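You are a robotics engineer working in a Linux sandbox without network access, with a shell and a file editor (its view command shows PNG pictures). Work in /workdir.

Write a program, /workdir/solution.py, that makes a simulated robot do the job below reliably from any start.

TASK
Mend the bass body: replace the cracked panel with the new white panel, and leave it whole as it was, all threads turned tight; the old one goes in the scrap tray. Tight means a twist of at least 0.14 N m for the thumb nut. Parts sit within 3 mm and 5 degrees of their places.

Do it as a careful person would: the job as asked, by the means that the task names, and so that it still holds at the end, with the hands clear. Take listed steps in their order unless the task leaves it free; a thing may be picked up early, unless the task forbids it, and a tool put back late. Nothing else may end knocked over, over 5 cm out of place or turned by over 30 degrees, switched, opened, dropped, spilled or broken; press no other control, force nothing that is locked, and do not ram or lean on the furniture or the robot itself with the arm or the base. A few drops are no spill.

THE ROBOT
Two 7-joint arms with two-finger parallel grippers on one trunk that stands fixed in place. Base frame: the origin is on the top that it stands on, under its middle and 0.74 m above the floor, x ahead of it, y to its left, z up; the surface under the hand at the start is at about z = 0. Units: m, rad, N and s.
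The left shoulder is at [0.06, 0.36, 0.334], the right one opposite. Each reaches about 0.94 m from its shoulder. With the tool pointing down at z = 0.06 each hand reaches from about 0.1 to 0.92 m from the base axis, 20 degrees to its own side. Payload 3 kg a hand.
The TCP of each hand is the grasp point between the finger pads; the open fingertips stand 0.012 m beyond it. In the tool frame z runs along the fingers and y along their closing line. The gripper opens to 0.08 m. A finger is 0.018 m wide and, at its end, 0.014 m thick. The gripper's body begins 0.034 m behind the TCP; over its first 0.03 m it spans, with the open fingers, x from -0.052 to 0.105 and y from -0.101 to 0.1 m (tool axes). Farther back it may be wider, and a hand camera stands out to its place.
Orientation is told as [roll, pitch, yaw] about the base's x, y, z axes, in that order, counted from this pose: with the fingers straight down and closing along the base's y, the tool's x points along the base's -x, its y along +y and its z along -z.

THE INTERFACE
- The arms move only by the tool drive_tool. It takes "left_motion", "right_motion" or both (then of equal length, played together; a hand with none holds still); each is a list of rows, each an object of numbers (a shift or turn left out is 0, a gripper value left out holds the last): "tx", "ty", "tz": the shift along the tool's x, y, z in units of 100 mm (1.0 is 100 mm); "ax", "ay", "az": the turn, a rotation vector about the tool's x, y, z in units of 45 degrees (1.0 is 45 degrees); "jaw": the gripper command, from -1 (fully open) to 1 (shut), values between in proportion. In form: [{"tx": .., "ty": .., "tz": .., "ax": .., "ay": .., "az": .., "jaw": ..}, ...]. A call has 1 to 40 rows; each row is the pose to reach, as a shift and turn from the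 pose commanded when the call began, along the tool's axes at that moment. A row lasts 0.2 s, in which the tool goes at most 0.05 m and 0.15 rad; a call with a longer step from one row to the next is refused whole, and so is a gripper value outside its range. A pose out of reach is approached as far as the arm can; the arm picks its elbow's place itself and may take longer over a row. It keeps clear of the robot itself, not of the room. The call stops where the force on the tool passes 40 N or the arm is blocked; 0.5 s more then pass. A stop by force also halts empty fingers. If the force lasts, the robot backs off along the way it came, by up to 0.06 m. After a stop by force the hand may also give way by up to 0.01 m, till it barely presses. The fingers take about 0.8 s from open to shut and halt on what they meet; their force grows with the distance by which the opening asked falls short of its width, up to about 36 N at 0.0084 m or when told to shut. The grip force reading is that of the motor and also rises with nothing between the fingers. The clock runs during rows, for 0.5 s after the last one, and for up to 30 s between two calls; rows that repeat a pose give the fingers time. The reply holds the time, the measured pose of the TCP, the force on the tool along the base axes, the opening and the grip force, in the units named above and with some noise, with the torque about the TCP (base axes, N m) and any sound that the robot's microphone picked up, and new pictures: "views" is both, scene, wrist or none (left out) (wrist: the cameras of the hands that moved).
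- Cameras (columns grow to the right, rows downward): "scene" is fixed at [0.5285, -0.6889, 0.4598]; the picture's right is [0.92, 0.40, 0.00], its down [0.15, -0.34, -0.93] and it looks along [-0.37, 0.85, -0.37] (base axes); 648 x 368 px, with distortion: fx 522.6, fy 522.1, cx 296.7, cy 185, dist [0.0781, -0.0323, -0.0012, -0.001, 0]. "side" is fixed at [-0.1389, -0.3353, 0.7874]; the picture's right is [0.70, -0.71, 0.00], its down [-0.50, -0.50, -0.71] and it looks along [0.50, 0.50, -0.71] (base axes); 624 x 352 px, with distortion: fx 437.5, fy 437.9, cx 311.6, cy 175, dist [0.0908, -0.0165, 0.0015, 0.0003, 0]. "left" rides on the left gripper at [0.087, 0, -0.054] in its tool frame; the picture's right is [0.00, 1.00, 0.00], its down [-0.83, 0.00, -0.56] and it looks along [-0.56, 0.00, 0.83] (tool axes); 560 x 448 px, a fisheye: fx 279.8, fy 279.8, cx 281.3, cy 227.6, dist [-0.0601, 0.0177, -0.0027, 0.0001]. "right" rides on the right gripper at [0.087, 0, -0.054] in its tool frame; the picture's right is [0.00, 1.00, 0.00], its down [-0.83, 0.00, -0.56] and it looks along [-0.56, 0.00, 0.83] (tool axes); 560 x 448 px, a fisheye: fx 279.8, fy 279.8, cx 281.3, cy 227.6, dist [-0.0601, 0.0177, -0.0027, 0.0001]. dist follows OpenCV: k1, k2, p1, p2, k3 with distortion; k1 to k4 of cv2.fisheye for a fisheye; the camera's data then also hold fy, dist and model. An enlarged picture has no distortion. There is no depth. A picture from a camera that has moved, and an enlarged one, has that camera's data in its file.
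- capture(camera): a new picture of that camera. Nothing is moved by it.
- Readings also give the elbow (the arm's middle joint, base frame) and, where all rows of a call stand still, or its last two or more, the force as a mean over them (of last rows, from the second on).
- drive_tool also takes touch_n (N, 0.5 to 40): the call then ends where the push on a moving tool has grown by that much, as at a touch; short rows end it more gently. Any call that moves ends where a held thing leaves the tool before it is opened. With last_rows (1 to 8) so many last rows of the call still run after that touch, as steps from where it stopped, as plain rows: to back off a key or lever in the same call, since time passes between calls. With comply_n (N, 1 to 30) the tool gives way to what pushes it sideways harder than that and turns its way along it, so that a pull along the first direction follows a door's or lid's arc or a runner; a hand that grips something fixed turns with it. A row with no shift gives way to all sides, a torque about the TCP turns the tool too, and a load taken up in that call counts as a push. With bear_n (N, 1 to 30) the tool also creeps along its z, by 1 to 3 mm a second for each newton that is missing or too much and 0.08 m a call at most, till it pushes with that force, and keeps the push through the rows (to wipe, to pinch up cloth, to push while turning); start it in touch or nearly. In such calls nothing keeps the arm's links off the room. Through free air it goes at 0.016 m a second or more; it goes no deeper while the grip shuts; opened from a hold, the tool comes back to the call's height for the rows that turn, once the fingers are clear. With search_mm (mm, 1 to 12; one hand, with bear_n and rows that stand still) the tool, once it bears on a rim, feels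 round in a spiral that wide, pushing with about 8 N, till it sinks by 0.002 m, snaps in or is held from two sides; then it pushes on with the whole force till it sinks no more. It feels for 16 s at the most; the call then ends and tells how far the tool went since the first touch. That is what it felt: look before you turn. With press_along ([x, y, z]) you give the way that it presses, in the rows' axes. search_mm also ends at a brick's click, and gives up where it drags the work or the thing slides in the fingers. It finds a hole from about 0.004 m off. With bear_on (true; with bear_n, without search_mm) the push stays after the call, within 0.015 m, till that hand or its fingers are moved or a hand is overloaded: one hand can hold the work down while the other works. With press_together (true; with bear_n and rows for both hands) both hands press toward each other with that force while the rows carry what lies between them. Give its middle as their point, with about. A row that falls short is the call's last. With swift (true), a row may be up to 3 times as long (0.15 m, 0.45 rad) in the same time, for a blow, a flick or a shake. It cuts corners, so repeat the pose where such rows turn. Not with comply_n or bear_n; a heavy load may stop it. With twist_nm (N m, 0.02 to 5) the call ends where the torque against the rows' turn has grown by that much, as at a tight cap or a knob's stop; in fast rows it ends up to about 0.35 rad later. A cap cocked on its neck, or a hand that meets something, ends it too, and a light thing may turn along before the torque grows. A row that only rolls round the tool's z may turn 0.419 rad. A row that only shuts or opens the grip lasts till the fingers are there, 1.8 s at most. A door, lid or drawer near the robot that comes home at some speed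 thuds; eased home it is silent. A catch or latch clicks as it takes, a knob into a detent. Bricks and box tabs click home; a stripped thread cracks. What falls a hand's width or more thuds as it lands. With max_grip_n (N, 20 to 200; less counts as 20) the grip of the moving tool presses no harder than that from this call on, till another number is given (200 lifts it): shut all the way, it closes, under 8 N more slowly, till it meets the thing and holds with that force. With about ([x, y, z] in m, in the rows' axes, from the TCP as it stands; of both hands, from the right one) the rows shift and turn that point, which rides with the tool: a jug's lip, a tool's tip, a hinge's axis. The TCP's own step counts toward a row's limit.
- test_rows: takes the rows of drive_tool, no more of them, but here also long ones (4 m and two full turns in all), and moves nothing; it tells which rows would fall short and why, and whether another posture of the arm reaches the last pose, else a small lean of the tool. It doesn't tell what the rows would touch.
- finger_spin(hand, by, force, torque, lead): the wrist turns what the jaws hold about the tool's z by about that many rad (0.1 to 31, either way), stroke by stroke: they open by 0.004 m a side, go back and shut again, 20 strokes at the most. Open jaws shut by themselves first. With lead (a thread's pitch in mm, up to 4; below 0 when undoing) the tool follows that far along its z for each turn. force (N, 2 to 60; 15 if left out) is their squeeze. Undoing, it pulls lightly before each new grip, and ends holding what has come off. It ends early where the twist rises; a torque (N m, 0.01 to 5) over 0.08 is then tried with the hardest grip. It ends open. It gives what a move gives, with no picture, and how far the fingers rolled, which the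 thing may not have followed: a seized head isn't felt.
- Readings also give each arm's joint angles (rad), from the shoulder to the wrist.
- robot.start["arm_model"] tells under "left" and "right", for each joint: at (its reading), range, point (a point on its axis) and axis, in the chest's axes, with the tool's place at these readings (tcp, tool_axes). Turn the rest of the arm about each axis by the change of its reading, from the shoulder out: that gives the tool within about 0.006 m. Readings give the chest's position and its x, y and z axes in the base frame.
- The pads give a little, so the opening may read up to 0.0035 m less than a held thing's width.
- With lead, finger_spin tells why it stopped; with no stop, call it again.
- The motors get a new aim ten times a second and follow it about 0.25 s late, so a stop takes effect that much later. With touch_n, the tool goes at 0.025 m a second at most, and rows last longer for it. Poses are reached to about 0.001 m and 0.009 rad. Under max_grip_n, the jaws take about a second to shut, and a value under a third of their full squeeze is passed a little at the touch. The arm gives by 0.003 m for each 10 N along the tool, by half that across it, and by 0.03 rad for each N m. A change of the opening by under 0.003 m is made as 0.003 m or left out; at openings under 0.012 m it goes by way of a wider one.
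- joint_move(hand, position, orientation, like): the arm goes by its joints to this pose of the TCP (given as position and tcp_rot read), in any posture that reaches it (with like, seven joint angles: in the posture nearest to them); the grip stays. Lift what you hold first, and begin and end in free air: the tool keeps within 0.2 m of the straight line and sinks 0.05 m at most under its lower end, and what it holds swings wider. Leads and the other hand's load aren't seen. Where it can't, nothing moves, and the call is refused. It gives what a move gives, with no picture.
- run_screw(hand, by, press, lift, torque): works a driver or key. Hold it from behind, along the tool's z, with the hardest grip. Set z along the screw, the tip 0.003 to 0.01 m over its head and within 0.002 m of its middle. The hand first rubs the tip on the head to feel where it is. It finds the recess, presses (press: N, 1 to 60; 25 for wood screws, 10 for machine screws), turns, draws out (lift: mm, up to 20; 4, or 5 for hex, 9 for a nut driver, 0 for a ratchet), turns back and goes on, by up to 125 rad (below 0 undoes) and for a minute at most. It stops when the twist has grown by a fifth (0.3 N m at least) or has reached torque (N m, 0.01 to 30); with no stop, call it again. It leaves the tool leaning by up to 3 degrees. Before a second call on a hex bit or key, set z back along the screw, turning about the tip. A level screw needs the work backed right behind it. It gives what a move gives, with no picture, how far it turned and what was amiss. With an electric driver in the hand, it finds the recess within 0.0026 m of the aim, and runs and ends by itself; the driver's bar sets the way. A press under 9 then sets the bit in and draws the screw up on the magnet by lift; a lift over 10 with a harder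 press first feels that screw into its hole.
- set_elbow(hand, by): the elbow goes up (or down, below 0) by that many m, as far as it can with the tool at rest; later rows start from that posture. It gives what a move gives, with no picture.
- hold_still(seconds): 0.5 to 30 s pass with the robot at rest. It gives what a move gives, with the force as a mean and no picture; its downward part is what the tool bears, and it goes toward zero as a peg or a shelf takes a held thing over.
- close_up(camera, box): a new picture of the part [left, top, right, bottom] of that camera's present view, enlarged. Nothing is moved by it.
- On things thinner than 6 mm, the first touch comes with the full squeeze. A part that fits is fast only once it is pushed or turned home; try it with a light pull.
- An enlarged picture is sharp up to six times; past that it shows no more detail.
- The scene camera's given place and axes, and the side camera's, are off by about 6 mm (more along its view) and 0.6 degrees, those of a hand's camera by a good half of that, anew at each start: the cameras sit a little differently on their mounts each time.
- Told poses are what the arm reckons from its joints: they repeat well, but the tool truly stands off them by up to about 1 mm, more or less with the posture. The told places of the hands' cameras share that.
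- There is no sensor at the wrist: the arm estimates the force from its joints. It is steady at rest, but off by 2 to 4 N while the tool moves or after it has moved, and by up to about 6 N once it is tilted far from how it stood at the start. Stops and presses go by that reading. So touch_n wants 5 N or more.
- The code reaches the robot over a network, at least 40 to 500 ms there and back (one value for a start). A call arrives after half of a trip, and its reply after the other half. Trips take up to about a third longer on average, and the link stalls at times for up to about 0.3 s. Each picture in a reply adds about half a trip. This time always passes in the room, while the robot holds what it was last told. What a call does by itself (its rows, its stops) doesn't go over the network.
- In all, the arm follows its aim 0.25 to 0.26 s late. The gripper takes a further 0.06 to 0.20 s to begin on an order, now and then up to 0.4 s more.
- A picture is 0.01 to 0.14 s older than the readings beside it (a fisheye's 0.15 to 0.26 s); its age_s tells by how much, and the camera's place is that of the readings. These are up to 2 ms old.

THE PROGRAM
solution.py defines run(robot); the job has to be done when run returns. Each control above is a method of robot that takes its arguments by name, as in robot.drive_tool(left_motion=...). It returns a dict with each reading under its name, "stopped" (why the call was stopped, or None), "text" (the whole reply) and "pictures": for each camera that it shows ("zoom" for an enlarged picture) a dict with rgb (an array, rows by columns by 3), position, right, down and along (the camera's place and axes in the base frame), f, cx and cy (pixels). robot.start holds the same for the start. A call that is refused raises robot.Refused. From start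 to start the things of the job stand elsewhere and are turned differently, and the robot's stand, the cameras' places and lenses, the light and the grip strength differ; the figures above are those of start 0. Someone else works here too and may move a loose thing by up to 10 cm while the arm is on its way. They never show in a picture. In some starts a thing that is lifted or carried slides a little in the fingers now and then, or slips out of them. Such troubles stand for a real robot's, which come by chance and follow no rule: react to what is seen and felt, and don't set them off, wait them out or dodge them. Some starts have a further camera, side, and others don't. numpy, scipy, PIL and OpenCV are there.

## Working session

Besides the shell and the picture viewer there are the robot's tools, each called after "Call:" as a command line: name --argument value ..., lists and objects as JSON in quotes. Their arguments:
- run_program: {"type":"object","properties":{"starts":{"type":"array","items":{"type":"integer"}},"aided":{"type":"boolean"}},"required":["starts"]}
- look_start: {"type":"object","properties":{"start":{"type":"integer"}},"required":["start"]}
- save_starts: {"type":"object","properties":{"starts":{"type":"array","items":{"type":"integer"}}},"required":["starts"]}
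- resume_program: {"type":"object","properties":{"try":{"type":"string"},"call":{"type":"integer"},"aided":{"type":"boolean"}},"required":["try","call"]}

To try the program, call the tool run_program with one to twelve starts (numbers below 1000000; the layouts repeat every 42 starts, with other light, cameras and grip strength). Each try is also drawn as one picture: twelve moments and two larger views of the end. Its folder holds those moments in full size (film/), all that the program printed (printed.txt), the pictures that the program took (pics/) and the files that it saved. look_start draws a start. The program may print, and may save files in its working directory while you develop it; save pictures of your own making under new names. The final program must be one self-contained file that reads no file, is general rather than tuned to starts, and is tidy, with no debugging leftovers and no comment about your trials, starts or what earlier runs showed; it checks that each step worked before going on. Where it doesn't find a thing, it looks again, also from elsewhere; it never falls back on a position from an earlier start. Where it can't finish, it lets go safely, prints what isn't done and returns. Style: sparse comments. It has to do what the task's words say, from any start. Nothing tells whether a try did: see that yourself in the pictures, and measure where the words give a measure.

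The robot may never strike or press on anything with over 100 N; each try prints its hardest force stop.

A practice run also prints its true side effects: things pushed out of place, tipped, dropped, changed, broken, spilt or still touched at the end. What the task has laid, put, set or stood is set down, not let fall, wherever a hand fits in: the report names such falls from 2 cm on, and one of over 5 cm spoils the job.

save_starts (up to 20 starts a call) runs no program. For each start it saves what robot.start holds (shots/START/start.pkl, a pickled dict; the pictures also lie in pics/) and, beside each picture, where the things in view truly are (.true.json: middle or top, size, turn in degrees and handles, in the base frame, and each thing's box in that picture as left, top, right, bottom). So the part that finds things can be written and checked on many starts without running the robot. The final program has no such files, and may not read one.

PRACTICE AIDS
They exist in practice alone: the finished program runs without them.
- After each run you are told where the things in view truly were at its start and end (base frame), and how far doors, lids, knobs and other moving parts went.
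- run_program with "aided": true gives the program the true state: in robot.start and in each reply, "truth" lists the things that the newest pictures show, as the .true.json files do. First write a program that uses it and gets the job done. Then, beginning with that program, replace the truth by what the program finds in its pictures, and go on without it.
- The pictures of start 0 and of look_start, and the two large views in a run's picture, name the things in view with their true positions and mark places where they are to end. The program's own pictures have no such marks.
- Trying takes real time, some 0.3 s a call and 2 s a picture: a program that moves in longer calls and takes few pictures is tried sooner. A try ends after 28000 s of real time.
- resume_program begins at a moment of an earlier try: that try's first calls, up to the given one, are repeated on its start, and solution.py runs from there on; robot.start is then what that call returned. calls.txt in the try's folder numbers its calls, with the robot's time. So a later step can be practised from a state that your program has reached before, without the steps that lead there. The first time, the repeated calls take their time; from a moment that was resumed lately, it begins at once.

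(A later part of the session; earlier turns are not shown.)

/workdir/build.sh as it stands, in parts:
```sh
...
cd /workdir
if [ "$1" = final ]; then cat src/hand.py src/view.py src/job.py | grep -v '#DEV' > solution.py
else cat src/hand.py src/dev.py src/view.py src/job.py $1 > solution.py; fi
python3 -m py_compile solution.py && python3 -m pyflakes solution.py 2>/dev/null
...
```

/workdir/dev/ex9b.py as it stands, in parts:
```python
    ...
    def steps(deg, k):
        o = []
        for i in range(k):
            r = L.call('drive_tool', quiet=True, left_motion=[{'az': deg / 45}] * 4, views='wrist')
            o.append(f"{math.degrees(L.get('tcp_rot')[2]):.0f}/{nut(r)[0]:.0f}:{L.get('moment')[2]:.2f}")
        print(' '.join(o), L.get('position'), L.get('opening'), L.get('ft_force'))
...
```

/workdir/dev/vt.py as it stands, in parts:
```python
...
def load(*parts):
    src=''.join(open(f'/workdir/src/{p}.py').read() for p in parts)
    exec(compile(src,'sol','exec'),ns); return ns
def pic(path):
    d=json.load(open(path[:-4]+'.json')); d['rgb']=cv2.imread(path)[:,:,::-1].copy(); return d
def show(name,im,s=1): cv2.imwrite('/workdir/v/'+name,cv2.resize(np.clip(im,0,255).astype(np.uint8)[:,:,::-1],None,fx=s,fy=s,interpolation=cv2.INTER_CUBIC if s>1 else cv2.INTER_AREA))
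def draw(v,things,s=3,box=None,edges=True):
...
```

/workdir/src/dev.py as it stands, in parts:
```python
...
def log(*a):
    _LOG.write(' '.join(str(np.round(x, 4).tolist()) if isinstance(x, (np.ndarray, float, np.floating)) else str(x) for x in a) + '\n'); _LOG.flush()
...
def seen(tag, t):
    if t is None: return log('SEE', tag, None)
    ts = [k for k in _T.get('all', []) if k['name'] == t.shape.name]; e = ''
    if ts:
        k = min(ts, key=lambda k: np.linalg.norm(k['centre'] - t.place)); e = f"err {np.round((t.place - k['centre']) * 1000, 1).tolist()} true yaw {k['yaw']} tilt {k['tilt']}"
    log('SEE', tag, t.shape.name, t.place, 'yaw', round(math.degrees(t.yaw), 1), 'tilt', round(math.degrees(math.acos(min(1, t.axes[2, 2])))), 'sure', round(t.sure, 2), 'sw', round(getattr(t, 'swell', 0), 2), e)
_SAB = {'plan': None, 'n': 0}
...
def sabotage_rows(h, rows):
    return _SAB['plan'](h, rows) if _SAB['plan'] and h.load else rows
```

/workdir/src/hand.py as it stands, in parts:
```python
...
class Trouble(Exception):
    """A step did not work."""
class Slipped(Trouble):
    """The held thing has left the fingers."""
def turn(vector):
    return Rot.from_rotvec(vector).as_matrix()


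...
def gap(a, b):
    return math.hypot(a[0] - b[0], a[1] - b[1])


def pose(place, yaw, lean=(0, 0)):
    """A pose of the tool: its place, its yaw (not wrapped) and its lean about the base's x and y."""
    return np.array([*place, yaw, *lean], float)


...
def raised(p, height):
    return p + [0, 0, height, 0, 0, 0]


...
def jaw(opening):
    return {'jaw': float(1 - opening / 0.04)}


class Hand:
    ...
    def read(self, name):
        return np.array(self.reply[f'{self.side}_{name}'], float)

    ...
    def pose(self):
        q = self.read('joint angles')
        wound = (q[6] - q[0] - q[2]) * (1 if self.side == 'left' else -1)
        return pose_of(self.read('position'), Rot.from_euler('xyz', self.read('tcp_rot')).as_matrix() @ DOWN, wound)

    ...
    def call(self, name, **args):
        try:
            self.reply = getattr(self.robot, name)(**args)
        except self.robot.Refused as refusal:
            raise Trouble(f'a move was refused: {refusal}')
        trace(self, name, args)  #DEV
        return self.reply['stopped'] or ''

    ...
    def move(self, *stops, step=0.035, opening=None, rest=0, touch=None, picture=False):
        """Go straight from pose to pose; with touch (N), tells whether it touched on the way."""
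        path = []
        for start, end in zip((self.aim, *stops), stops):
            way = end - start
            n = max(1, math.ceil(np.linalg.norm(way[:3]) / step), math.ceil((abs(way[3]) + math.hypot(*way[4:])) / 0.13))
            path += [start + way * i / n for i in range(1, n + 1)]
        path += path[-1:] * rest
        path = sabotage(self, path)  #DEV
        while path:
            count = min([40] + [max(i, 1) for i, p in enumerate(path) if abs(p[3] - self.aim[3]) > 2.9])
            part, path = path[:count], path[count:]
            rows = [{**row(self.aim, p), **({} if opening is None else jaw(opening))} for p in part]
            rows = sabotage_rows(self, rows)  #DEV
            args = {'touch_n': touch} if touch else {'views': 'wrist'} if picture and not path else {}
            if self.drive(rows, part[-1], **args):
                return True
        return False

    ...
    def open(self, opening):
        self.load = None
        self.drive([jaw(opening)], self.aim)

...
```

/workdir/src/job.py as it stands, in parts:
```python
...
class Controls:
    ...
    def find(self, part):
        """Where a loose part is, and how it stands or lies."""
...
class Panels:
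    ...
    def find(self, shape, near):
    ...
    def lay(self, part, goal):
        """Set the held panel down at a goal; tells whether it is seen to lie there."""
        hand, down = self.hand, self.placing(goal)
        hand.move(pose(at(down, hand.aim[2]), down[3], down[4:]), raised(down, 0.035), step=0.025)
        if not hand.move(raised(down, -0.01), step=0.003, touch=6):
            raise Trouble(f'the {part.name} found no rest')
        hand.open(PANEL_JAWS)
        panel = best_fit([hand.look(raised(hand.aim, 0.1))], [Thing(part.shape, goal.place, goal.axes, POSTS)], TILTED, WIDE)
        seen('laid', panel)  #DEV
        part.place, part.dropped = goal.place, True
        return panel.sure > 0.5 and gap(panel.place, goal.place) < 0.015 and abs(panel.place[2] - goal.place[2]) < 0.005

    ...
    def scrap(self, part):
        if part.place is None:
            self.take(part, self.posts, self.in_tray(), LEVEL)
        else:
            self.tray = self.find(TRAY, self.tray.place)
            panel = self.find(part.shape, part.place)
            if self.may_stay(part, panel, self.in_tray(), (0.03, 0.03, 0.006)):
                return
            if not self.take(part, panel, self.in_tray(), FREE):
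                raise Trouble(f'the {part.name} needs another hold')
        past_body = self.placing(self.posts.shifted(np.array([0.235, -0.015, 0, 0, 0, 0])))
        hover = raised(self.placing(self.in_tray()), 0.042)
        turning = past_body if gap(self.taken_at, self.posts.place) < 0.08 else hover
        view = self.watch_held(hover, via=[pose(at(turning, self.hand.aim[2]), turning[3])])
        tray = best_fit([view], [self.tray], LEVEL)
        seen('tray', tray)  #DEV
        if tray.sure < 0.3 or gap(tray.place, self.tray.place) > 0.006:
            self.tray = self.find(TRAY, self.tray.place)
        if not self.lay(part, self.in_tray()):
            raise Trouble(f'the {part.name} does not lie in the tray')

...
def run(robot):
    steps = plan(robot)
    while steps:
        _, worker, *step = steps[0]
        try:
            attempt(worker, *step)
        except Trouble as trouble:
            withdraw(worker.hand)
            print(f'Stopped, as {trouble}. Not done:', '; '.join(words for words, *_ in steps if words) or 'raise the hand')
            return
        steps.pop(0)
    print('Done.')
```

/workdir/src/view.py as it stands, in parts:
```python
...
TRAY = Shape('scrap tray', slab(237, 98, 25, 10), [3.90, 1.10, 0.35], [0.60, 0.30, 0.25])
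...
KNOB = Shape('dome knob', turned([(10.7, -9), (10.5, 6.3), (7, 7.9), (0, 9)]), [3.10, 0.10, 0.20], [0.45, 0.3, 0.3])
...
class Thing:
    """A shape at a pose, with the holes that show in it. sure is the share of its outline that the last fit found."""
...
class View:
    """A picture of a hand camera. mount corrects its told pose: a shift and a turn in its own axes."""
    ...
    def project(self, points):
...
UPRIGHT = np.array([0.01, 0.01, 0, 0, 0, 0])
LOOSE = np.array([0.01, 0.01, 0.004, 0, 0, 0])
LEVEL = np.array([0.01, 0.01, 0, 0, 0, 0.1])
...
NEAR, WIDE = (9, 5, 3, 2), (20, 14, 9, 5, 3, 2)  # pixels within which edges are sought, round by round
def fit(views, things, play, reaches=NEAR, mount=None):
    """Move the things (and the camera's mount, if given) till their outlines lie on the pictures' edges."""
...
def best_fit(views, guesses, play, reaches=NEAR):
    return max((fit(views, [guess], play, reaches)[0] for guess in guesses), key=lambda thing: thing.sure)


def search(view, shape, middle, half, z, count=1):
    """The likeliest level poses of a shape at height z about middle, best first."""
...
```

View /workdir/v/m.png

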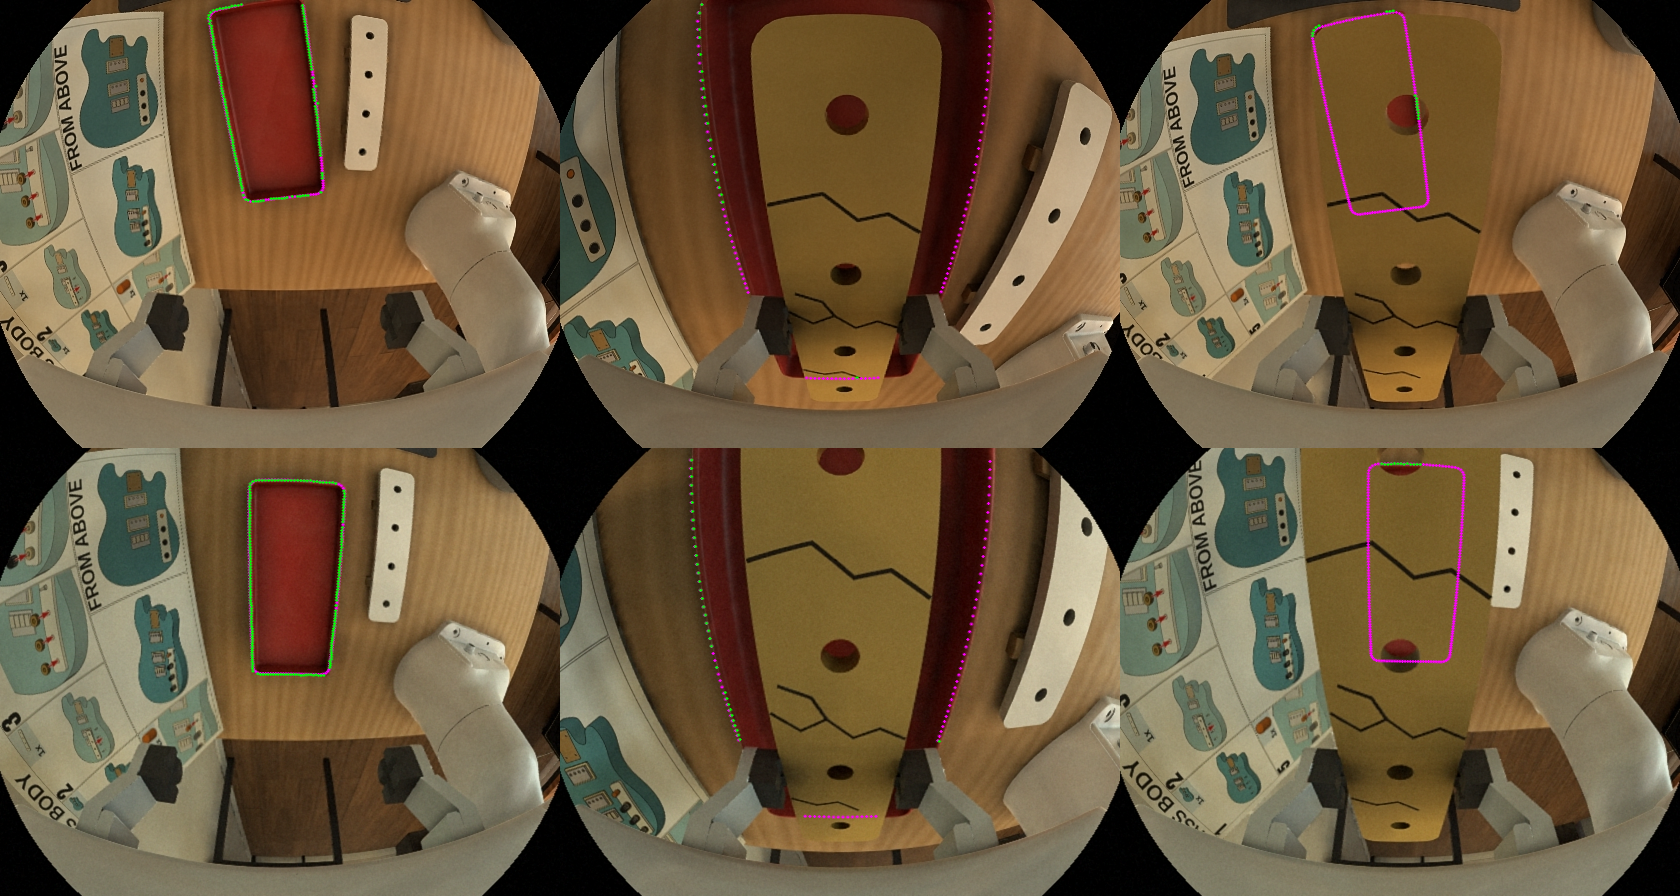

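```bash
cd /workdir && python3 - <<'EOF'
def sub(path, a, b):
    s=open(path).read(); assert s.count(a)==1, (s.count(a), a); open(path,'w').write(s.replace(a,b))
J='src/job.py'
sub(J,"""        tray = best_fit([view], [self.tray], LEVEL)
        seen('tray', tray)  #DEV
        if tray.sure < 0.3 or gap(tray.place, self.tray.place) > 0.006:
            self.tray = self.find(TRAY, self.tray.place)
""","""        tray = best_fit([view], [self.tray], LEVEL * [0, 1, 0, 0, 0, 1], WIDE)  # only its long sides show
        seen('tray', tray)  #DEV
        if tray.sure < 0.25 or gap(tray.place, self.tray.place) > 0.008:
            raise Trouble('the scrap tray is not where it was')
""")
sub(J,"""        if not hand.move(raised(down, -0.01), step=0.003, touch=6):
            raise Trouble(f'the {part.name} found no rest')
""","""        if not hand.move(raised(down, -0.01), step=0.003, touch=6) or hand.pose[2] > down[2] + 0.014:
            raise Trouble(f'the {part.name} found no rest')
""")
sub('src/hand.py',"        path = sabotage(self, path)  #DEV\n","")
sub('src/hand.py',"rows = sabotage_rows(self, rows)  #DEV","sabotage(self, rows, touch)  #DEV")
s=open('src/dev.py').read()
s=s[:s.index("_SAB = ")]+'''_SAB = {'left': 0, 'right': 0, 'n': 0, 'rng': np.random.default_rng()}
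def sabotage(h, rows, touch):
    if not h.load or _SAB['n'] >= 2:
        return
    hits = np.flatnonzero(_SAB['rng'].random(len(rows)) < _SAB[h.side] * (0.3 if touch else 1))
    if len(hits) == 0:
        return
    _SAB['n'] += 1
    k = hits[0]; log('SABOTAGE row', k, 'of', len(rows))
    rows = rows[:k + 1]
    h.call('drive_tool', **{h.side + '_motion': rows}, **({'touch_n': touch} if touch else {}))
    h.load = None
    h.call('drive_tool', **{h.side + '_motion': [jaw(h.opening + 0.006)]})
    h.call('hold_still', seconds=1.0)
    p = h.pose
    near = [t for t in h.reply.get('truth', []) if 'centre' in t and 'body' not in t['name'] and 'tray' not in t['name'] and gap(t['centre'], p) < 0.12]
    log('FELL', [(t['name'][:7], t['centre'], t['yaw'], t['tilt']) for t in sorted(near, key=lambda t: gap(t['centre'], p))[:2]])
    h.aim = p
    raise Slipped('a part slipped from the fingers')
'''
open('src/dev.py','w').write(s)
sub(J,"""        steps.pop(0)
""","""        steps.pop(0)
        _SAB['n'] = 0  #DEV
""")
open('src/sab.py','w').write("\n\n_SAB.update(left=0.012, right=0.025)\n")
EOF
./build.sh src/sab.py
```

```text
(no output)
```

Call:
run_program --starts '[58,59,60,61,62,63,64,65]' --aided true

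```text
start 58: the program ran to its end; ended at 653 s after 353 calls; force stops 0; side effects: none; picture: runs/032_start58/film.png
truly, at the start (base frame, m): white panel middle [0.173, 0.175, 0.012], turned -90.0 degrees; thumb nut middle [0.204, -0.041, 0.056], turned -90.0 degrees; dome knob middle [0.204, -0.041, 0.071], turned -90.0 degrees; thumb nut middle [0.204, -0.089, 0.056], turned -90.0 degrees; dome knob middle [0.204, -0.089, 0.071], turned -90.0 degrees; thumb nut middle [0.204, -0.137, 0.056], turned -90.0 degrees; dome knob middle [0.204, -0.137, 0.071], turned -90.0 degrees; switch tip middle [0.204, -0.185, 0.067], turned -90.0 degrees; cracked panel middle [0.204, -0.113, 0.048], turned -90.0 degrees; scrap tray top [0.306, 0.216, 0.004], turned -99.0 degrees; leaflet middle [0.504, 0.254, 0.133], turned -93.0 degrees; scrap tray middle [0.306, 0.216, 0.013], turned -99.0 degrees; bass body middle [0.299, -0.19, 0.038], turned -90.0 degrees
truly, at the end (base frame, m): white panel middle [0.173, 0.175, 0.012], turned -90.0 degrees; thumb nut middle [0.281, 0.001, 0.048], turned 129.0 degrees; dome knob middle [0.331, 0.0, 0.053], turned -90.0 degrees; thumb nut middle [0.281, -0.035, 0.048], turned 131.0 degrees; dome knob middle [0.332, -0.037, 0.053], turned -91.0 degrees; thumb nut middle [0.28, -0.071, 0.048], turned 127.0 degrees; dome knob middle [0.331, -0.071, 0.053], turned -90.0 degrees; switch tip middle [0.379, -0.029, 0.054], turned -90.0 degrees; cracked panel middle [0.265, 0.17, 0.029], turned -95.0 degrees; scrap tray top [0.306, 0.216, 0.004], turned -99.0 degrees; bass body middle [0.299, -0.189, 0.038], turned -90.0 degrees; leaflet middle [0.504, 0.254, 0.133], turned -93.0 degrees; scrap tray middle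 [0.306, 0.216, 0.013], turned -99.0 degrees
Stopped, as the scrap tray was not found. Not done: scrap the cracked panel; fit the white panel; put on the thumb nut 3; put on the thumb nut 2; put on the thumb nut 1; put on the dome knob 3; put on the dome knob 2; put on the dome knob 1; put on the switch tip

start 59: the program ran to its end; ended at 1072 s after 476 calls; force stops 0; side effects: none; picture: runs/032_start59/film.png
truly, at the start (base frame, m): white panel middle [0.223, 0.175, 0.012], turned -90.0 degrees; thumb nut middle [0.254, -0.041, 0.056], turned -90.0 degrees; dome knob middle [0.254, -0.041, 0.071], turned -90.0 degrees; thumb nut middle [0.254, -0.089, 0.056], turned -90.0 degrees; dome knob middle [0.254, -0.089, 0.071], turned -90.0 degrees; thumb nut middle [0.254, -0.137, 0.056], turned -90.0 degrees; dome knob middle [0.254, -0.137, 0.071], turned -90.0 degrees; switch tip middle [0.254, -0.185, 0.067], turned -90.0 degrees; cracked panel middle [0.254, -0.113, 0.048], turned -90.0 degrees; scrap tray top [0.342, 0.2, 0.004], turned -86.0 degrees; leaflet middle [0.545, 0.263, 0.133], turned -85.0 degrees; scrap tray middle [0.342, 0.2, 0.013], turned -86.0 degrees; bass body middle [0.349, -0.19, 0.038], turned -90.0 degrees
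truly, at the end (base frame, m): white panel middle [0.256, -0.112, 0.048], turned -91.0 degrees; thumb nut middle [0.256, -0.04, 0.056], turned 106.0 degrees; dome knob middle [0.256, -0.04, 0.071], turned -90.0 degrees; thumb nut middle [0.256, -0.088, 0.056], turned 92.0 degrees; dome knob middle [0.256, -0.088, 0.071], turned -90.0 degrees; thumb nut middle [0.256, -0.136, 0.056], turned 104.0 degrees; dome knob middle [0.256, -0.136, 0.071], turned -91.0 degrees; switch tip middle [0.255, -0.184, 0.066], turned -90.0 degrees; cracked panel middle [0.346, 0.199, 0.008], turned -87.0 degrees; scrap tray top [0.342, 0.2, 0.004], turned -86.0 degrees; bass body middle [0.35, -0.189, 0.038], turned -91.0 degrees; patch plug middle [0.291, -0.621, 0.007], turned 132.0 degrees; scrap tray middle [0.342, 0.2, 0.013], turned -86.0 degrees; patch plug middle [0.249, -0.621, 0.007], turned 8.0 degrees
Done.

start 60: the program ran to its end; ended at 1142 s after 469 calls; force stops 1, the hardest at 40 N; side effects: none; picture: runs/032_start60/film.png
truly, at the start (base frame, m): white panel middle [0.223, 0.175, 0.012], turned -90.0 degrees; thumb nut middle [0.254, -0.041, 0.056], turned -90.0 degrees; dome knob middle [0.254, -0.041, 0.071], turned -90.0 degrees; thumb nut middle [0.254, -0.089, 0.056], turned -90.0 degrees; dome knob middle [0.254, -0.089, 0.071], turned -90.0 degrees; thumb nut middle [0.254, -0.137, 0.056], turned -90.0 degrees; dome knob middle [0.254, -0.137, 0.071], turned -90.0 degrees; switch tip middle [0.254, -0.185, 0.067], turned -90.0 degrees; cracked panel middle [0.254, -0.113, 0.048], turned -90.0 degrees; scrap tray top [0.367, 0.217, 0.004], turned -83.0 degrees; leaflet middle [0.562, 0.257, 0.133], turned -89.0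 degrees; bass body middle [0.349, -0.19, 0.038], turned -90.0 degrees; scrap tray middle [0.367, 0.217, 0.013], turned -83.0 degrees
truly, at the end (base frame, m): white panel middle [0.257, -0.111, 0.048], turned -91.0 degrees; thumb nut middle [0.257, -0.039, 0.056], turned 110.0 degrees; dome knob middle [0.257, -0.039, 0.071], turned -90.0 degrees; thumb nut middle [0.256, -0.087, 0.056], turned 96.0 degrees; dome knob middle [0.256, -0.087, 0.071], turned -90.0 degrees; thumb nut middle [0.256, -0.135, 0.056], turned 107.0 degrees; dome knob middle [0.256, -0.135, 0.071], turned -91.0 degrees; switch tip middle [0.256, -0.183, 0.067], turned -91.0 degrees; cracked panel middle [0.369, 0.217, 0.008], turned -83.0 degrees; scrap tray top [0.367, 0.217, 0.004], turned -83.0 degrees; bass body middle [0.35, -0.189, 0.038], turned -90.0 degrees; patch plug middle [0.291, -0.621, 0.007], turned 132.0 degrees; patch plug middle [0.249, -0.621, 0.007], turned 8.0 degrees; scrap tray middle [0.367, 0.217, 0.013], turned -83.0 degrees
Done.

start 61: the program ran to its end; ended at 1320 s after 558 calls; force stops 0; side effects: none; picture: runs/032_start61/film.png
truly, at the start (base frame, m): white panel middle [0.173, 0.175, 0.012], turned -90.0 degrees; thumb nut middle [0.204, -0.041, 0.056], turned -90.0 degrees; dome knob middle [0.204, -0.041, 0.071], turned -90.0 degrees; thumb nut middle [0.204, -0.089, 0.056], turned -90.0 degrees; dome knob middle [0.204, -0.089, 0.071], turned -90.0 degrees; thumb nut middle [0.204, -0.137, 0.056], turned -90.0 degrees; dome knob middle [0.204, -0.137, 0.071], turned -90.0 degrees; switch tip middle [0.204, -0.185, 0.067], turned -90.0 degrees; cracked panel middle [0.204, -0.113, 0.048], turned -90.0 degrees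; scrap tray top [0.265, 0.2, 0.004], turned -90.0 degrees; leaflet middle [0.52, 0.263, 0.133], turned -93.0 degrees; bass body middle [0.299, -0.19, 0.038], turned -90.0 degrees; scrap tray middle [0.265, 0.2, 0.013], turned -90.0 degrees
truly, at the end (base frame, m): white panel middle [0.202, -0.109, 0.048], turned -90.0 degrees; thumb nut middle [0.203, -0.038, 0.056], turned 107.0 degrees; dome knob middle [0.203, -0.038, 0.071], turned -91.0 degrees; thumb nut middle [0.203, -0.086, 0.056], turned 105.0 degrees; dome knob middle [0.203, -0.086, 0.071], turned -91.0 degrees; thumb nut middle [0.202, -0.134, 0.056], turned 104.0 degrees; dome knob middle [0.202, -0.134, 0.071], turned -91.0 degrees; switch tip middle [0.202, -0.182, 0.067], turned -91.0 degrees; cracked panel middle [0.264, 0.2, 0.008], turned -91.0 degrees; scrap tray top [0.265, 0.2, 0.004], turned -90.0 degrees; bass body middle [0.297, -0.187, 0.038], turned -90.0 degrees; scrap tray middle [0.265, 0.2, 0.013], turned -90.0 degrees; patch plug middle [0.241, -0.621, 0.007], turned 132.0 degrees
Done.

start 62: the program ran to its end; ended at 1473 s after 622 calls; force stops 0; side effects: none; picture: runs/032_start62/film.png
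truly, at the start (base frame, m): white panel middle [0.273, 0.225, 0.012], turned -90.0 degrees; thumb nut middle [0.304, 0.009, 0.056], turned -90.0 degrees; dome knob middle [0.304, 0.009, 0.071], turned -90.0 degrees; thumb nut middle [0.304, -0.039, 0.056], turned -90.0 degrees; dome knob middle [0.304, -0.039, 0.071], turned -90.0 degrees; thumb nut middle [0.304, -0.087, 0.056], turned -90.0 degrees; dome knob middle [0.304, -0.087, 0.071], turned -90.0 degrees; switch tip middle [0.304, -0.135, 0.067], turned -90.0 degrees; cracked panel middle [0.304, -0.063, 0.048], turned -90.0 degrees; scrap tray top [0.386, 0.269, 0.004], turned -76.0 degrees; leaflet middle [0.624, 0.321, 0.133], turned -90.0 degrees; bass body middle [0.399, -0.14, 0.038], turned -90.0 degrees; scrap tray middle [0.386, 0.269, 0.013], turned -76.0 degrees
truly, at the end (base frame, m): white panel middle [0.306, -0.06, 0.048], turned -91.0 degrees; thumb nut middle [0.306, 0.012, 0.056], turned 109.0 degrees; dome knob middle [0.306, 0.012, 0.071], turned -91.0 degrees; thumb nut middle [0.306, -0.036, 0.056], turned 91.0 degrees; dome knob middle [0.306, -0.036, 0.071], turned -90.0 degrees; thumb nut middle [0.305, -0.084, 0.056], turned 106.0 degrees; dome knob middle [0.413, -0.014, 0.053], turned -89.0 degrees; switch tip middle [0.479, 0.023, 0.054], turned -91.0 degrees; cracked panel middle [0.388, 0.268, 0.008], turned -77.0 degrees; scrap tray top [0.386, 0.269, 0.004], turned -76.0 degrees; bass body middle [0.4, -0.138, 0.038], turned -91.0 degrees; scrap tray middle [0.386, 0.269, 0.013], turned -76.0 degrees; patch plug middle [0.341, -0.571, 0.007], turned 132.0 degrees; patch plug middle [0.299, -0.571, 0.007], turned 8.0 degrees; leaflet middle [0.624, 0.321, 0.133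], turned -90.0 degrees; power plug middle [0.257, -0.578, 0.006], turned 8.0 degrees
Stopped, as the grasp missed. Not done: put on the dome knob 1; put on the switch tip

start 63: the program ran to its end; ended at 1121 s after 487 calls; force stops 2, the hardest at 40 N; side effects: none; picture: runs/032_start63/film.png
truly, at the start (base frame, m): white panel middle [0.224, 0.277, 0.012], turned -91.0 degrees; thumb nut middle [0.254, 0.059, 0.056], turned -90.0 degrees; dome knob middle [0.254, 0.059, 0.071], turned -90.0 degrees; thumb nut middle [0.254, 0.011, 0.056], turned -90.0 degrees; dome knob middle [0.254, 0.011, 0.071], turned -90.0 degrees; thumb nut middle [0.254, -0.037, 0.056], turned -90.0 degrees; dome knob middle [0.254, -0.037, 0.071], turned -90.0 degrees; switch tip middle [0.254, -0.085, 0.067], turned -90.0 degrees; cracked panel middle [0.254, -0.013, 0.048], turned -90.0 degrees; scrap tray top [0.321, 0.295, 0.004], turned -86.0 degrees; leaflet middle [0.567, 0.367, 0.133], turned -93.0 degrees; bass body middle [0.349, -0.09, 0.038], turned -90.0 degrees; scrap tray middle [0.321, 0.295, 0.013], turned -86.0 degrees
truly, at the end (base frame, m): white panel middle [0.254, -0.011, 0.048], turned -90.0 degrees; thumb nut middle [0.255, 0.061, 0.056], turned 145.0 degrees; dome knob middle [0.38, 0.101, 0.053], turned -90.0 degrees; thumb nut middle [0.254, 0.013, 0.056], turned 107.0 degrees; dome knob middle [0.379, 0.065, 0.053], turned -90.0 degrees; thumb nut middle [0.285, 0.014, 0.052], turned 123.0 degrees; dome knob middle [0.379, 0.029, 0.053], turned -91.0 degrees; switch tip middle [0.427, 0.072, 0.054], turned -90.0 degrees; cracked panel middle [0.323, 0.295, 0.008], turned -86.0 degrees; scrap tray top [0.321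, 0.295, 0.004], turned -86.0 degrees; bass body middle [0.349, -0.089, 0.038], turned -90.0 degrees; scrap tray middle [0.321, 0.295, 0.013], turned -86.0 degrees; patch plug middle [0.291, -0.521, 0.007], turned 132.0 degrees; patch plug middle [0.249, -0.521, 0.007], turned 8.0 degrees; patch lead middle [0.27, -0.638, 0.003]; power plug middle [0.207, -0.528, 0.006], turned 8.0 degrees
Stopped, as the fingers have no room at the thumb nut 1. Not done: put on the thumb nut 1; put on the dome knob 3; put on the dome knob 2; put on the dome knob 1; put on the switch tip

start 64: the program ran to its end; ended at 1065 s after 450 calls; force stops 0; side effects: none; picture: runs/032_start64/film.png
truly, at the start (base frame, m): white panel middle [0.223, 0.175, 0.012], turned -90.0 degrees; thumb nut middle [0.254, -0.041, 0.056], turned -90.0 degrees; dome knob middle [0.254, -0.041, 0.071], turned -90.0 degrees; thumb nut middle [0.254, -0.089, 0.056], turned -90.0 degrees; dome knob middle [0.254, -0.089, 0.071], turned -90.0 degrees; thumb nut middle [0.254, -0.137, 0.056], turned -90.0 degrees; dome knob middle [0.254, -0.137, 0.071], turned -90.0 degrees; switch tip middle [0.254, -0.185, 0.067], turned -90.0 degrees; cracked panel middle [0.254, -0.113, 0.048], turned -90.0 degrees; scrap tray top [0.33, 0.197, 0.004], turned -82.0 degrees; leaflet middle [0.566, 0.269, 0.133], turned -92.0 degrees; bass body middle [0.349, -0.19, 0.038], turned -90.0 degrees; scrap tray middle [0.33, 0.197, 0.013], turned -82.0 degrees
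truly, at the end (base frame, m): white panel middle [0.257, -0.107, 0.048], turned -91.0 degrees; thumb nut middle [0.258, -0.036, 0.056], turned 105.0 degrees; dome knob middle [0.258, -0.036, 0.071], turned -91.0 degrees; thumb nut middle [0.257, -0.084, 0.056], turned 92.0 degrees; dome knob middle [0.257, -0.084, 0.071], turned -91.0 degrees; thumb nut middle [0.256, -0.132, 0.056], turned 105.0 degrees; dome knob middle [0.256, -0.132, 0.071], turned -91.0 degrees; switch tip middle [0.255, -0.18, 0.067], turned -92.0 degrees; cracked panel middle [0.333, 0.198, 0.008], turned -82.0 degrees; scrap tray top [0.33, 0.197, 0.004], turned -82.0 degrees; bass body middle [0.35, -0.186, 0.038], turned -91.0 degrees; patch plug middle [0.291, -0.621, 0.007], turned 132.0 degrees; scrap tray middle [0.33, 0.197, 0.013], turned -82.0 degrees; patch plug middle [0.249, -0.621, 0.007], turned 8.0 degrees
Done.

start 65: the program ran to its end; ended at 1075 s after 533 calls; force stops 0; side effects: none; picture: runs/032_start65/film.png
truly, at the start (base frame, m): white panel middle [0.223, 0.175, 0.012], turned -90.0 degrees; thumb nut middle [0.254, -0.041, 0.056], turned -90.0 degrees; dome knob middle [0.254, -0.041, 0.071], turned -90.0 degrees; thumb nut middle [0.254, -0.089, 0.056], turned -90.0 degrees; dome knob middle [0.254, -0.089, 0.071], turned -90.0 degrees; thumb nut middle [0.254, -0.137, 0.056], turned -90.0 degrees; dome knob middle [0.254, -0.137, 0.071], turned -90.0 degrees; switch tip middle [0.254, -0.185, 0.067], turned -90.0 degrees; cracked panel middle [0.254, -0.113, 0.048], turned -90.0 degrees; scrap tray top [0.34, 0.231, 0.004], turned -96.0 degrees; leaflet middle [0.555, 0.267, 0.133], turned -88.0 degrees; bass body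 middle [0.349, -0.19, 0.038], turned -90.0 degrees; scrap tray middle [0.34, 0.231, 0.013], turned -96.0 degrees
truly, at the end (base frame, m): white panel middle [0.255, -0.108, 0.048], turned -91.0 degrees; thumb nut middle [0.256, -0.037, 0.056], turned 106.0 degrees; dome knob middle [0.256, -0.037, 0.071], turned -91.0 degrees; thumb nut middle [0.255, -0.085, 0.056], turned 104.0 degrees; dome knob middle [0.255, -0.085, 0.071], turned -91.0 degrees; thumb nut middle [0.254, -0.133, 0.056], turned 104.0 degrees; dome knob middle [0.254, -0.133, 0.071], turned -90.0 degrees; switch tip middle [0.254, -0.181, 0.066], turned 84.0 degrees; cracked panel middle [0.342, 0.232, 0.008], turned -95.0 degrees; scrap tray top [0.34, 0.231, 0.004], turned -96.0 degrees; bass body middle [0.349, -0.187, 0.038], turned -91.0 degrees; patch plug middle [0.291, -0.621, 0.007], turned 132.0 degrees; patch plug middle [0.249, -0.621, 0.007], turned 8.0 degrees
Done.
```

```bash
cd /workdir && cat > dev/drops.sh <<'EOF'
#!/bin/bash
for d in runs/$1_start${2:-*}; do echo "== $d $(tail -1 $d/printed.txt | cut -c1-50)"; grep -n "FELL\|TROUBLE" $d/log.txt | grep -v "slipped" | sed "s/, /,/g; s/TROUBLE //; s/),(.*//; s/FELL \[(//; s/'//g; s/)\]//" | cut -c1-90 | tr '\n' ';'; echo; done
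EOF
chmod +x dev/drops.sh; dev/drops.sh 032
```

```text
== runs/032_start58 Stopped, as the scrap tray was not found. Not done
227:cracked,[0.265,0.17,0.029],-95.0,0;268:scrap the scrap tray was not found;307:scrap the scrap tray was not found;346:scrap the scrap tray was not found;385:scrap the scrap tray was not found;424:scrap the scrap tray was not found;
== runs/032_start59 Done.
248:white p,[0.254,-0.113,0.048],-90.0,0;275:white p,[0.254,-0.113,0.048],-90.0,0;463:dome kn,[0.381,0.001,0.053],-90.0,0;556:switch ,[0.255,-0.184,0.067],-90.0,1;
== runs/032_start60 Done.
113:thumb n,[0.312,-0.072,0.048],129.0,0;144:thumb n,[0.33,-0.071,0.048],128.0,0;285:cracked,[0.272,0.099,0.027],-93.0,14;
== runs/032_start61 Done.
113:thumb n,[0.204,-0.137,0.064],118.0,0;193:thumb n,[0.278,-0.034,0.048],128.0,0;298:cracked,[0.204,-0.113,0.048],-90.0,0;332:cracked,[0.262,0.202,0.008],-89.0,0;551:dome kn,[0.328,0.002,0.053],-91.0,0;601:dome kn,[0.328,-0.034,0.053],-91.0,0;
== runs/032_start62 Stopped, as the grasp missed. Not done: put on the
32:switch ,[0.476,0.022,0.054],-90.0,0;78:thumb n,[0.304,-0.087,0.056],-90.0,0;96:thumb n,[0.304,-0.039,0.056],-90.0,0;314:cracked,[0.388,0.268,0.008],-77.0,0;368:white p,[0.273,0.225,0.012],-90.0,0;573:dome kn,[0.431,0.015,0.053],-91.0,0;604:thumb n,[0.306,-0.036,0.056],91.0,0;639:dome kn,[0.397,-0.02,0.053],-89.0,180;672:put_on the dome knob 1 does not snap home;702:put_on the dome knob 1 does not snap home;709:put_on the dome knob 1 does not stand;742:put_on the grasp missed;778:put_on the grasp missed;
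== runs/032_start63 Stopped, as the fingers have no room at the thumb 
189:thumb n,[0.285,0.076,0.052],125.0,25;249:thumb n,[0.428,-0.106,0.048],164.0,0;346:white p,[0.225,0.277,0.012],-91.0,0;490:thumb n,[0.285,0.014,0.052],123.0,25;516:put_on the fingers have no room at the thumb nut 1;547:put_on the fingers have no room at the thumb nut 1;576:put_on the left hand met something;600:put_on the fingers have no room at the thumb nut 1;631:put_on the fingers have no room at the thumb nut 1;
== runs/032_start64 Done.
388:thumb n,[0.332,-0.068,0.048],125.0,0;420:thumb n,[0.256,-0.133,0.064],125.0,0;
== runs/032_start65 Done.
189:thumb n,[0.33,0.001,0.048],127.0,0;282:white p,[0.255,-0.112,0.048],-90.0,0;332:thumb n,[0.255,-0.041,0.064],127.0,0;519:thumb n,[0.254,-0.133,0.056],104.0,0;555:switch ,[0.258,-0.165,0.059],-24.0,89;585:switch ,[0.433,-0.211,0.051],-12.0,90;
```

```bash
cd /workdir && cat > dev/nuts.py <<'EOF'
import glob,re,sys
for f in sorted(sum([glob.glob(f'runs/{p}_start*/log.txt') for p in sys.argv[1:]],[])):
    L=open(f).read().splitlines(); out=[]
    for i,l in enumerate(L):
        if l.startswith('THREAD thumb'):
            y0=re.search(r'y(-?\d+) t',L[i-1])
            for j in range(i,min(i+60,len(L)-3)):
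                if 'rose to the torque' in L[j]:
                    y1=re.search(r'y(-?\d+) t',L[j+2]); mz=[float(re.search(r'Mz (\S+)',L[j+k]).group(1)) for k in (2,3) if 'Mz' in L[j+k]]
                    ff=re.search(r'op \S+ (\S+)',L[j+1]).group(1)
                    if y0 and y1 and len(mz)==2: out.append(f"{y0.group(1)}>{y1.group(1)}({int(y0.group(1))-int(y1.group(1))},{mz[0]-mz[1]:.2f})")
                    break
    print(f[5:16],ff,*out)
EOF
python3 dev/nuts.py 028 031 032
```

```text
028_start11 34.0 128>101(27,-0.06) 126>107(19,0.27) 124>104(20,0.28)
028_start28 42.9 124>103(21,0.34) 129>108(21,0.15) 126>104(22,0.19)
028_start29 43.5 126>88(38,0.18) 126>104(22,0.31) 127>104(23,0.35)
028_start38 37.8 125>107(18,0.26) 125>105(20,0.24) 126>106(20,0.28)
031_start46 38.7 128>109(19,0.24) 126>107(19,0.26) 125>110(15,0.04)
031_start47 33.8 126>107(19,0.11) 126>108(18,0.17) 125>106(19,0.22)
031_start48 32.7 124>89(35,0.23) 127>116(11,0.02) 129>111(18,0.28)
031_start49 34.1 128>111(17,0.26) 127>116(11,0.04) 128>109(19,0.21)
031_start50 41.2 126>107(19,0.31) 125>105(20,0.15) 125>105(20,0.22)
031_start51 37.4 126>108(18,0.40) 126>107(19,0.20) 127>107(20,0.16)
031_start52 43.1 120>99(21,0.19) 123>102(21,0.29) 125>103(22,0.23)
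031_start53 31.6 126>109(17,0.30) 125>107(18,0.19) 122>101(21,0.19)
031_start54 35.2 126>109(17,0.18) 117>98(19,0.25) 126>106(20,0.23)
031_start55 38.8 125>105(20,0.29) 126>106(20,0.23) 125>104(21,0.19)
031_start56 41.8 124>105(19,0.29) 126>105(21,0.12) 126>105(21,0.40)
031_start57 34.5 125>116(9,-0.02) 123>104(19,0.26) 128>113(15,0.05)
032_start58 34.5
032_start59 40.3 126>107(19,0.09) 129>92(37,0.19) 126>104(22,0.16)
032_start60 34.3 127>110(17,0.23) 130>96(34,0.18) 126>107(19,0.15)
032_start61 44.7 128>108(20,0.25) 126>105(21,0.37) 127>104(23,0.31)
032_start62 33.6 127>110(17,0.21) 125>91(34,0.10) 126>106(20,0.17)
032_start63 33.7 163>145(18,0.30) 126>107(19,0.12)
032_start64 37.1 125>106(19,0.21) 123>92(31,-0.05)
032_start65 43.5 126>105(21,0.27) 126>104(22,0.27)
```

```bash
cd /workdir && sed -n '639,668p' runs/032_start62/log.txt | grep "SEE\|FELL" | sed 's/, /,/g' | cut -c1-160; ls runs/032_start62/pics/*left.png | tail -42 | xargs -n1 basename | cut -c1-3 | tr '\n' ' '; sed -n '636,660p' runs/032_start62/log.txt | grep "#" | sed 's/, /,/g; s/F .*op//' | cut -c1-110
```

```text
FELL [('dome kn',[0.397,-0.02,0.053],-89.0,180),('thumb n',[0.306,-0.036,0.056],91.0,0)]
SEE watch white panel [0.3056,-0.0601,0.048] yaw 89.4 tilt 0 sure 0.99 sw 0.13 err [-0.4,-0.1,0.0] true yaw -91.0 tilt 0
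SEE on post dome knob [0.3054,-0.0844,0.071] yaw 0.0 tilt 0 sure 0.07 sw 0.0 err [-0.6,-48.4,-0.0] true yaw -90.0 tilt 0
SEE cand dome knob [0.3053,0.011,0.0696] yaw 0.0 tilt 0 sure 0.86 sw 0.25 err [-0.7,-1.0,-1.4] true yaw -91.0 tilt 0
SEE cand dome knob [0.3966,-0.0203,0.055] yaw 0.0 tilt 0 sure 0.96 sw 0.01 err [-0.4,-0.3,2.0] true yaw -89.0 tilt 180
SEE found dome knob [0.3967,-0.0202,0.0554] yaw 0.0 tilt 0 sure 0.97 sw 0.14 err [-0.3,-0.2,2.4] true yaw -89.0 tilt 180
516 517 528 529 532 533 535 537 539 553 554 562 563 564 565 566 578 579 582 583 585 587 589 604 608 609 610 629 633 634 637 638 640 642 644 661 662 665 666 668 670 672   #511 t1258.4 l [0.3959,-0.0205,0.0963] [-1.581,0.003,-0.003]  0.0198 34.3   HELD dome knob [0,1,5] y-89 t178
  #512 t1260.3 l [0.396,-0.0201,0.0965] [-1.581,0.003,-0.003]  0.0257 0.0   
  #513 t1262.2 l [0.396,-0.0201,0.0965] [-1.581,0.003,-0.003]  0.0257 0.0 1.0   
  #514 t1263.6 l [0.396,-0.0201,0.0965] [-1.581,0.003,-0.003]  0.0338 0.1   
  #515 t1264.9 l [0.396,-0.0205,0.1206] [-1.581,-0.003,0.001]  0.0338 0.1   
  #516 t1266.1 l [0.3961,-0.0204,0.1208] [-1.581,-0.003,0.001]  0.0338 0.2   
  #517 t1268.2 l [0.3052,-0.1248,0.1205] [-1.579,-0.001,0.001]  0.0338 0.0 wrist   
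  #518 t1270.2 l [0.3059,-0.0722,0.1205] [-1.579,-0.001,0.001]  0.0338 0.0 wrist   
  #519 test every row is in reach
  #520 t1272.3 l [0.306,-0.0717,0.1698] [-1.578,-0.004,0.004]  0.0338 0.0   
  #521 t1274.1 l [0.3613,-0.0403,0.1705] [-1.583,0.002,-0.0]  0.0338 0.0 wrist   
  #522 t1276.1 l [0.4306,-0.0399,0.1697] [-1.583,0.002,-0.0]  0.0338 0.0 wrist   
  #523 test every row is in reach
  #524 t1279.2 l [0.3962,-0.1078,0.1159] [-1.583,0.002,-0.0]  0.0338 0.1 wrist   
  #525 test every row is in reach
  #526 t1281.6 l [0.4414,-0.0709,0.116] [-1.583,0.002,-0.0]  0.0338 0.1 wrist   
  #527 test every row is in reach
  #528 t1284.1 l [0.3968,-0.0203,0.116] [-1.583,0.002,-0.0]  0.0338 0.1 wrist   
```

```bash
cd /workdir && cat > dev/fl1.py <<'EOF'
import sys,os; sys.path.insert(0,'dev')
from vt import *
S=load('hand','view'); globals().update(S)
L=open('runs/032_start62/log.txt').read()
m=np.array(eval(re.findall(r'MOUNT (\[.*?\])',L)[0]))/1000
fs=sorted(glob.glob('runs/032_start62/pics/*_left.png'))
t=Thing(KNOB,[0.397,-0.02,0.053],turn([math.pi,0,0]))
sel=[]
for f in fs:
    v=View(pic(f),m,True)
    if int(f[-12:-9])>555 and abs(v.told[2]-0.170)<0.002: sel.append(v); print(f,v.told)
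sel=sel[:3]
show('m.png',np.hstack([draw(v,[],6,None)[(lambda c:slice(int(c[1]-40)*6,int(c[1]+40)*6))(v.project(t.place)),(lambda c:slice(int(c[0]-40)*6,int(c[0]+40)*6))(v.project(t.place))] for v in sel]).astype(float)*1.6)
for ax in (np.eye(3),turn([math.pi,0,0])):
    for play in (UPRIGHT,LOOSE):
        r=fit(sel,[Thing(KNOB,t.place,ax)],play)[0]; print(ax[2,2],r.place,r.sure,r.swell)
EOF
python3 dev/fl1.py
```

```text
runs/032_start62/pics/585_left.png [ 0.3972 -0.0213  0.1694]
runs/032_start62/pics/587_left.png [0.4425 0.0155 0.1692]
runs/032_start62/pics/589_left.png [0.3979 0.0659 0.1694]
runs/032_start62/pics/640_left.png [ 0.3923 -0.0114  0.1696]
runs/032_start62/pics/642_left.png [0.4368 0.0276 0.1695]
runs/032_start62/pics/644_left.png [0.3902 0.0763 0.1701]
runs/032_start62/pics/668_left.png [ 0.3926 -0.0108  0.1699]
runs/032_start62/pics/670_left.png [0.4368 0.0273 0.17  ]
runs/032_start62/pics/672_left.png [0.3903 0.0764 0.1696]
1.0 [ 0.39668178 -0.02011201  0.053     ] 0.7515527950310559 0.6223497861589925
1.0 [ 0.39666753 -0.02018058  0.05537747] 0.968944099378882 0.1511900979826138
-1.0 [ 0.39671551 -0.02008583  0.053     ] 0.8904761904761904 -0.25780025844282267
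-1.0 [ 0.39666681 -0.02020158  0.05261237] 0.8952380952380953 -0.21494033075009225
```

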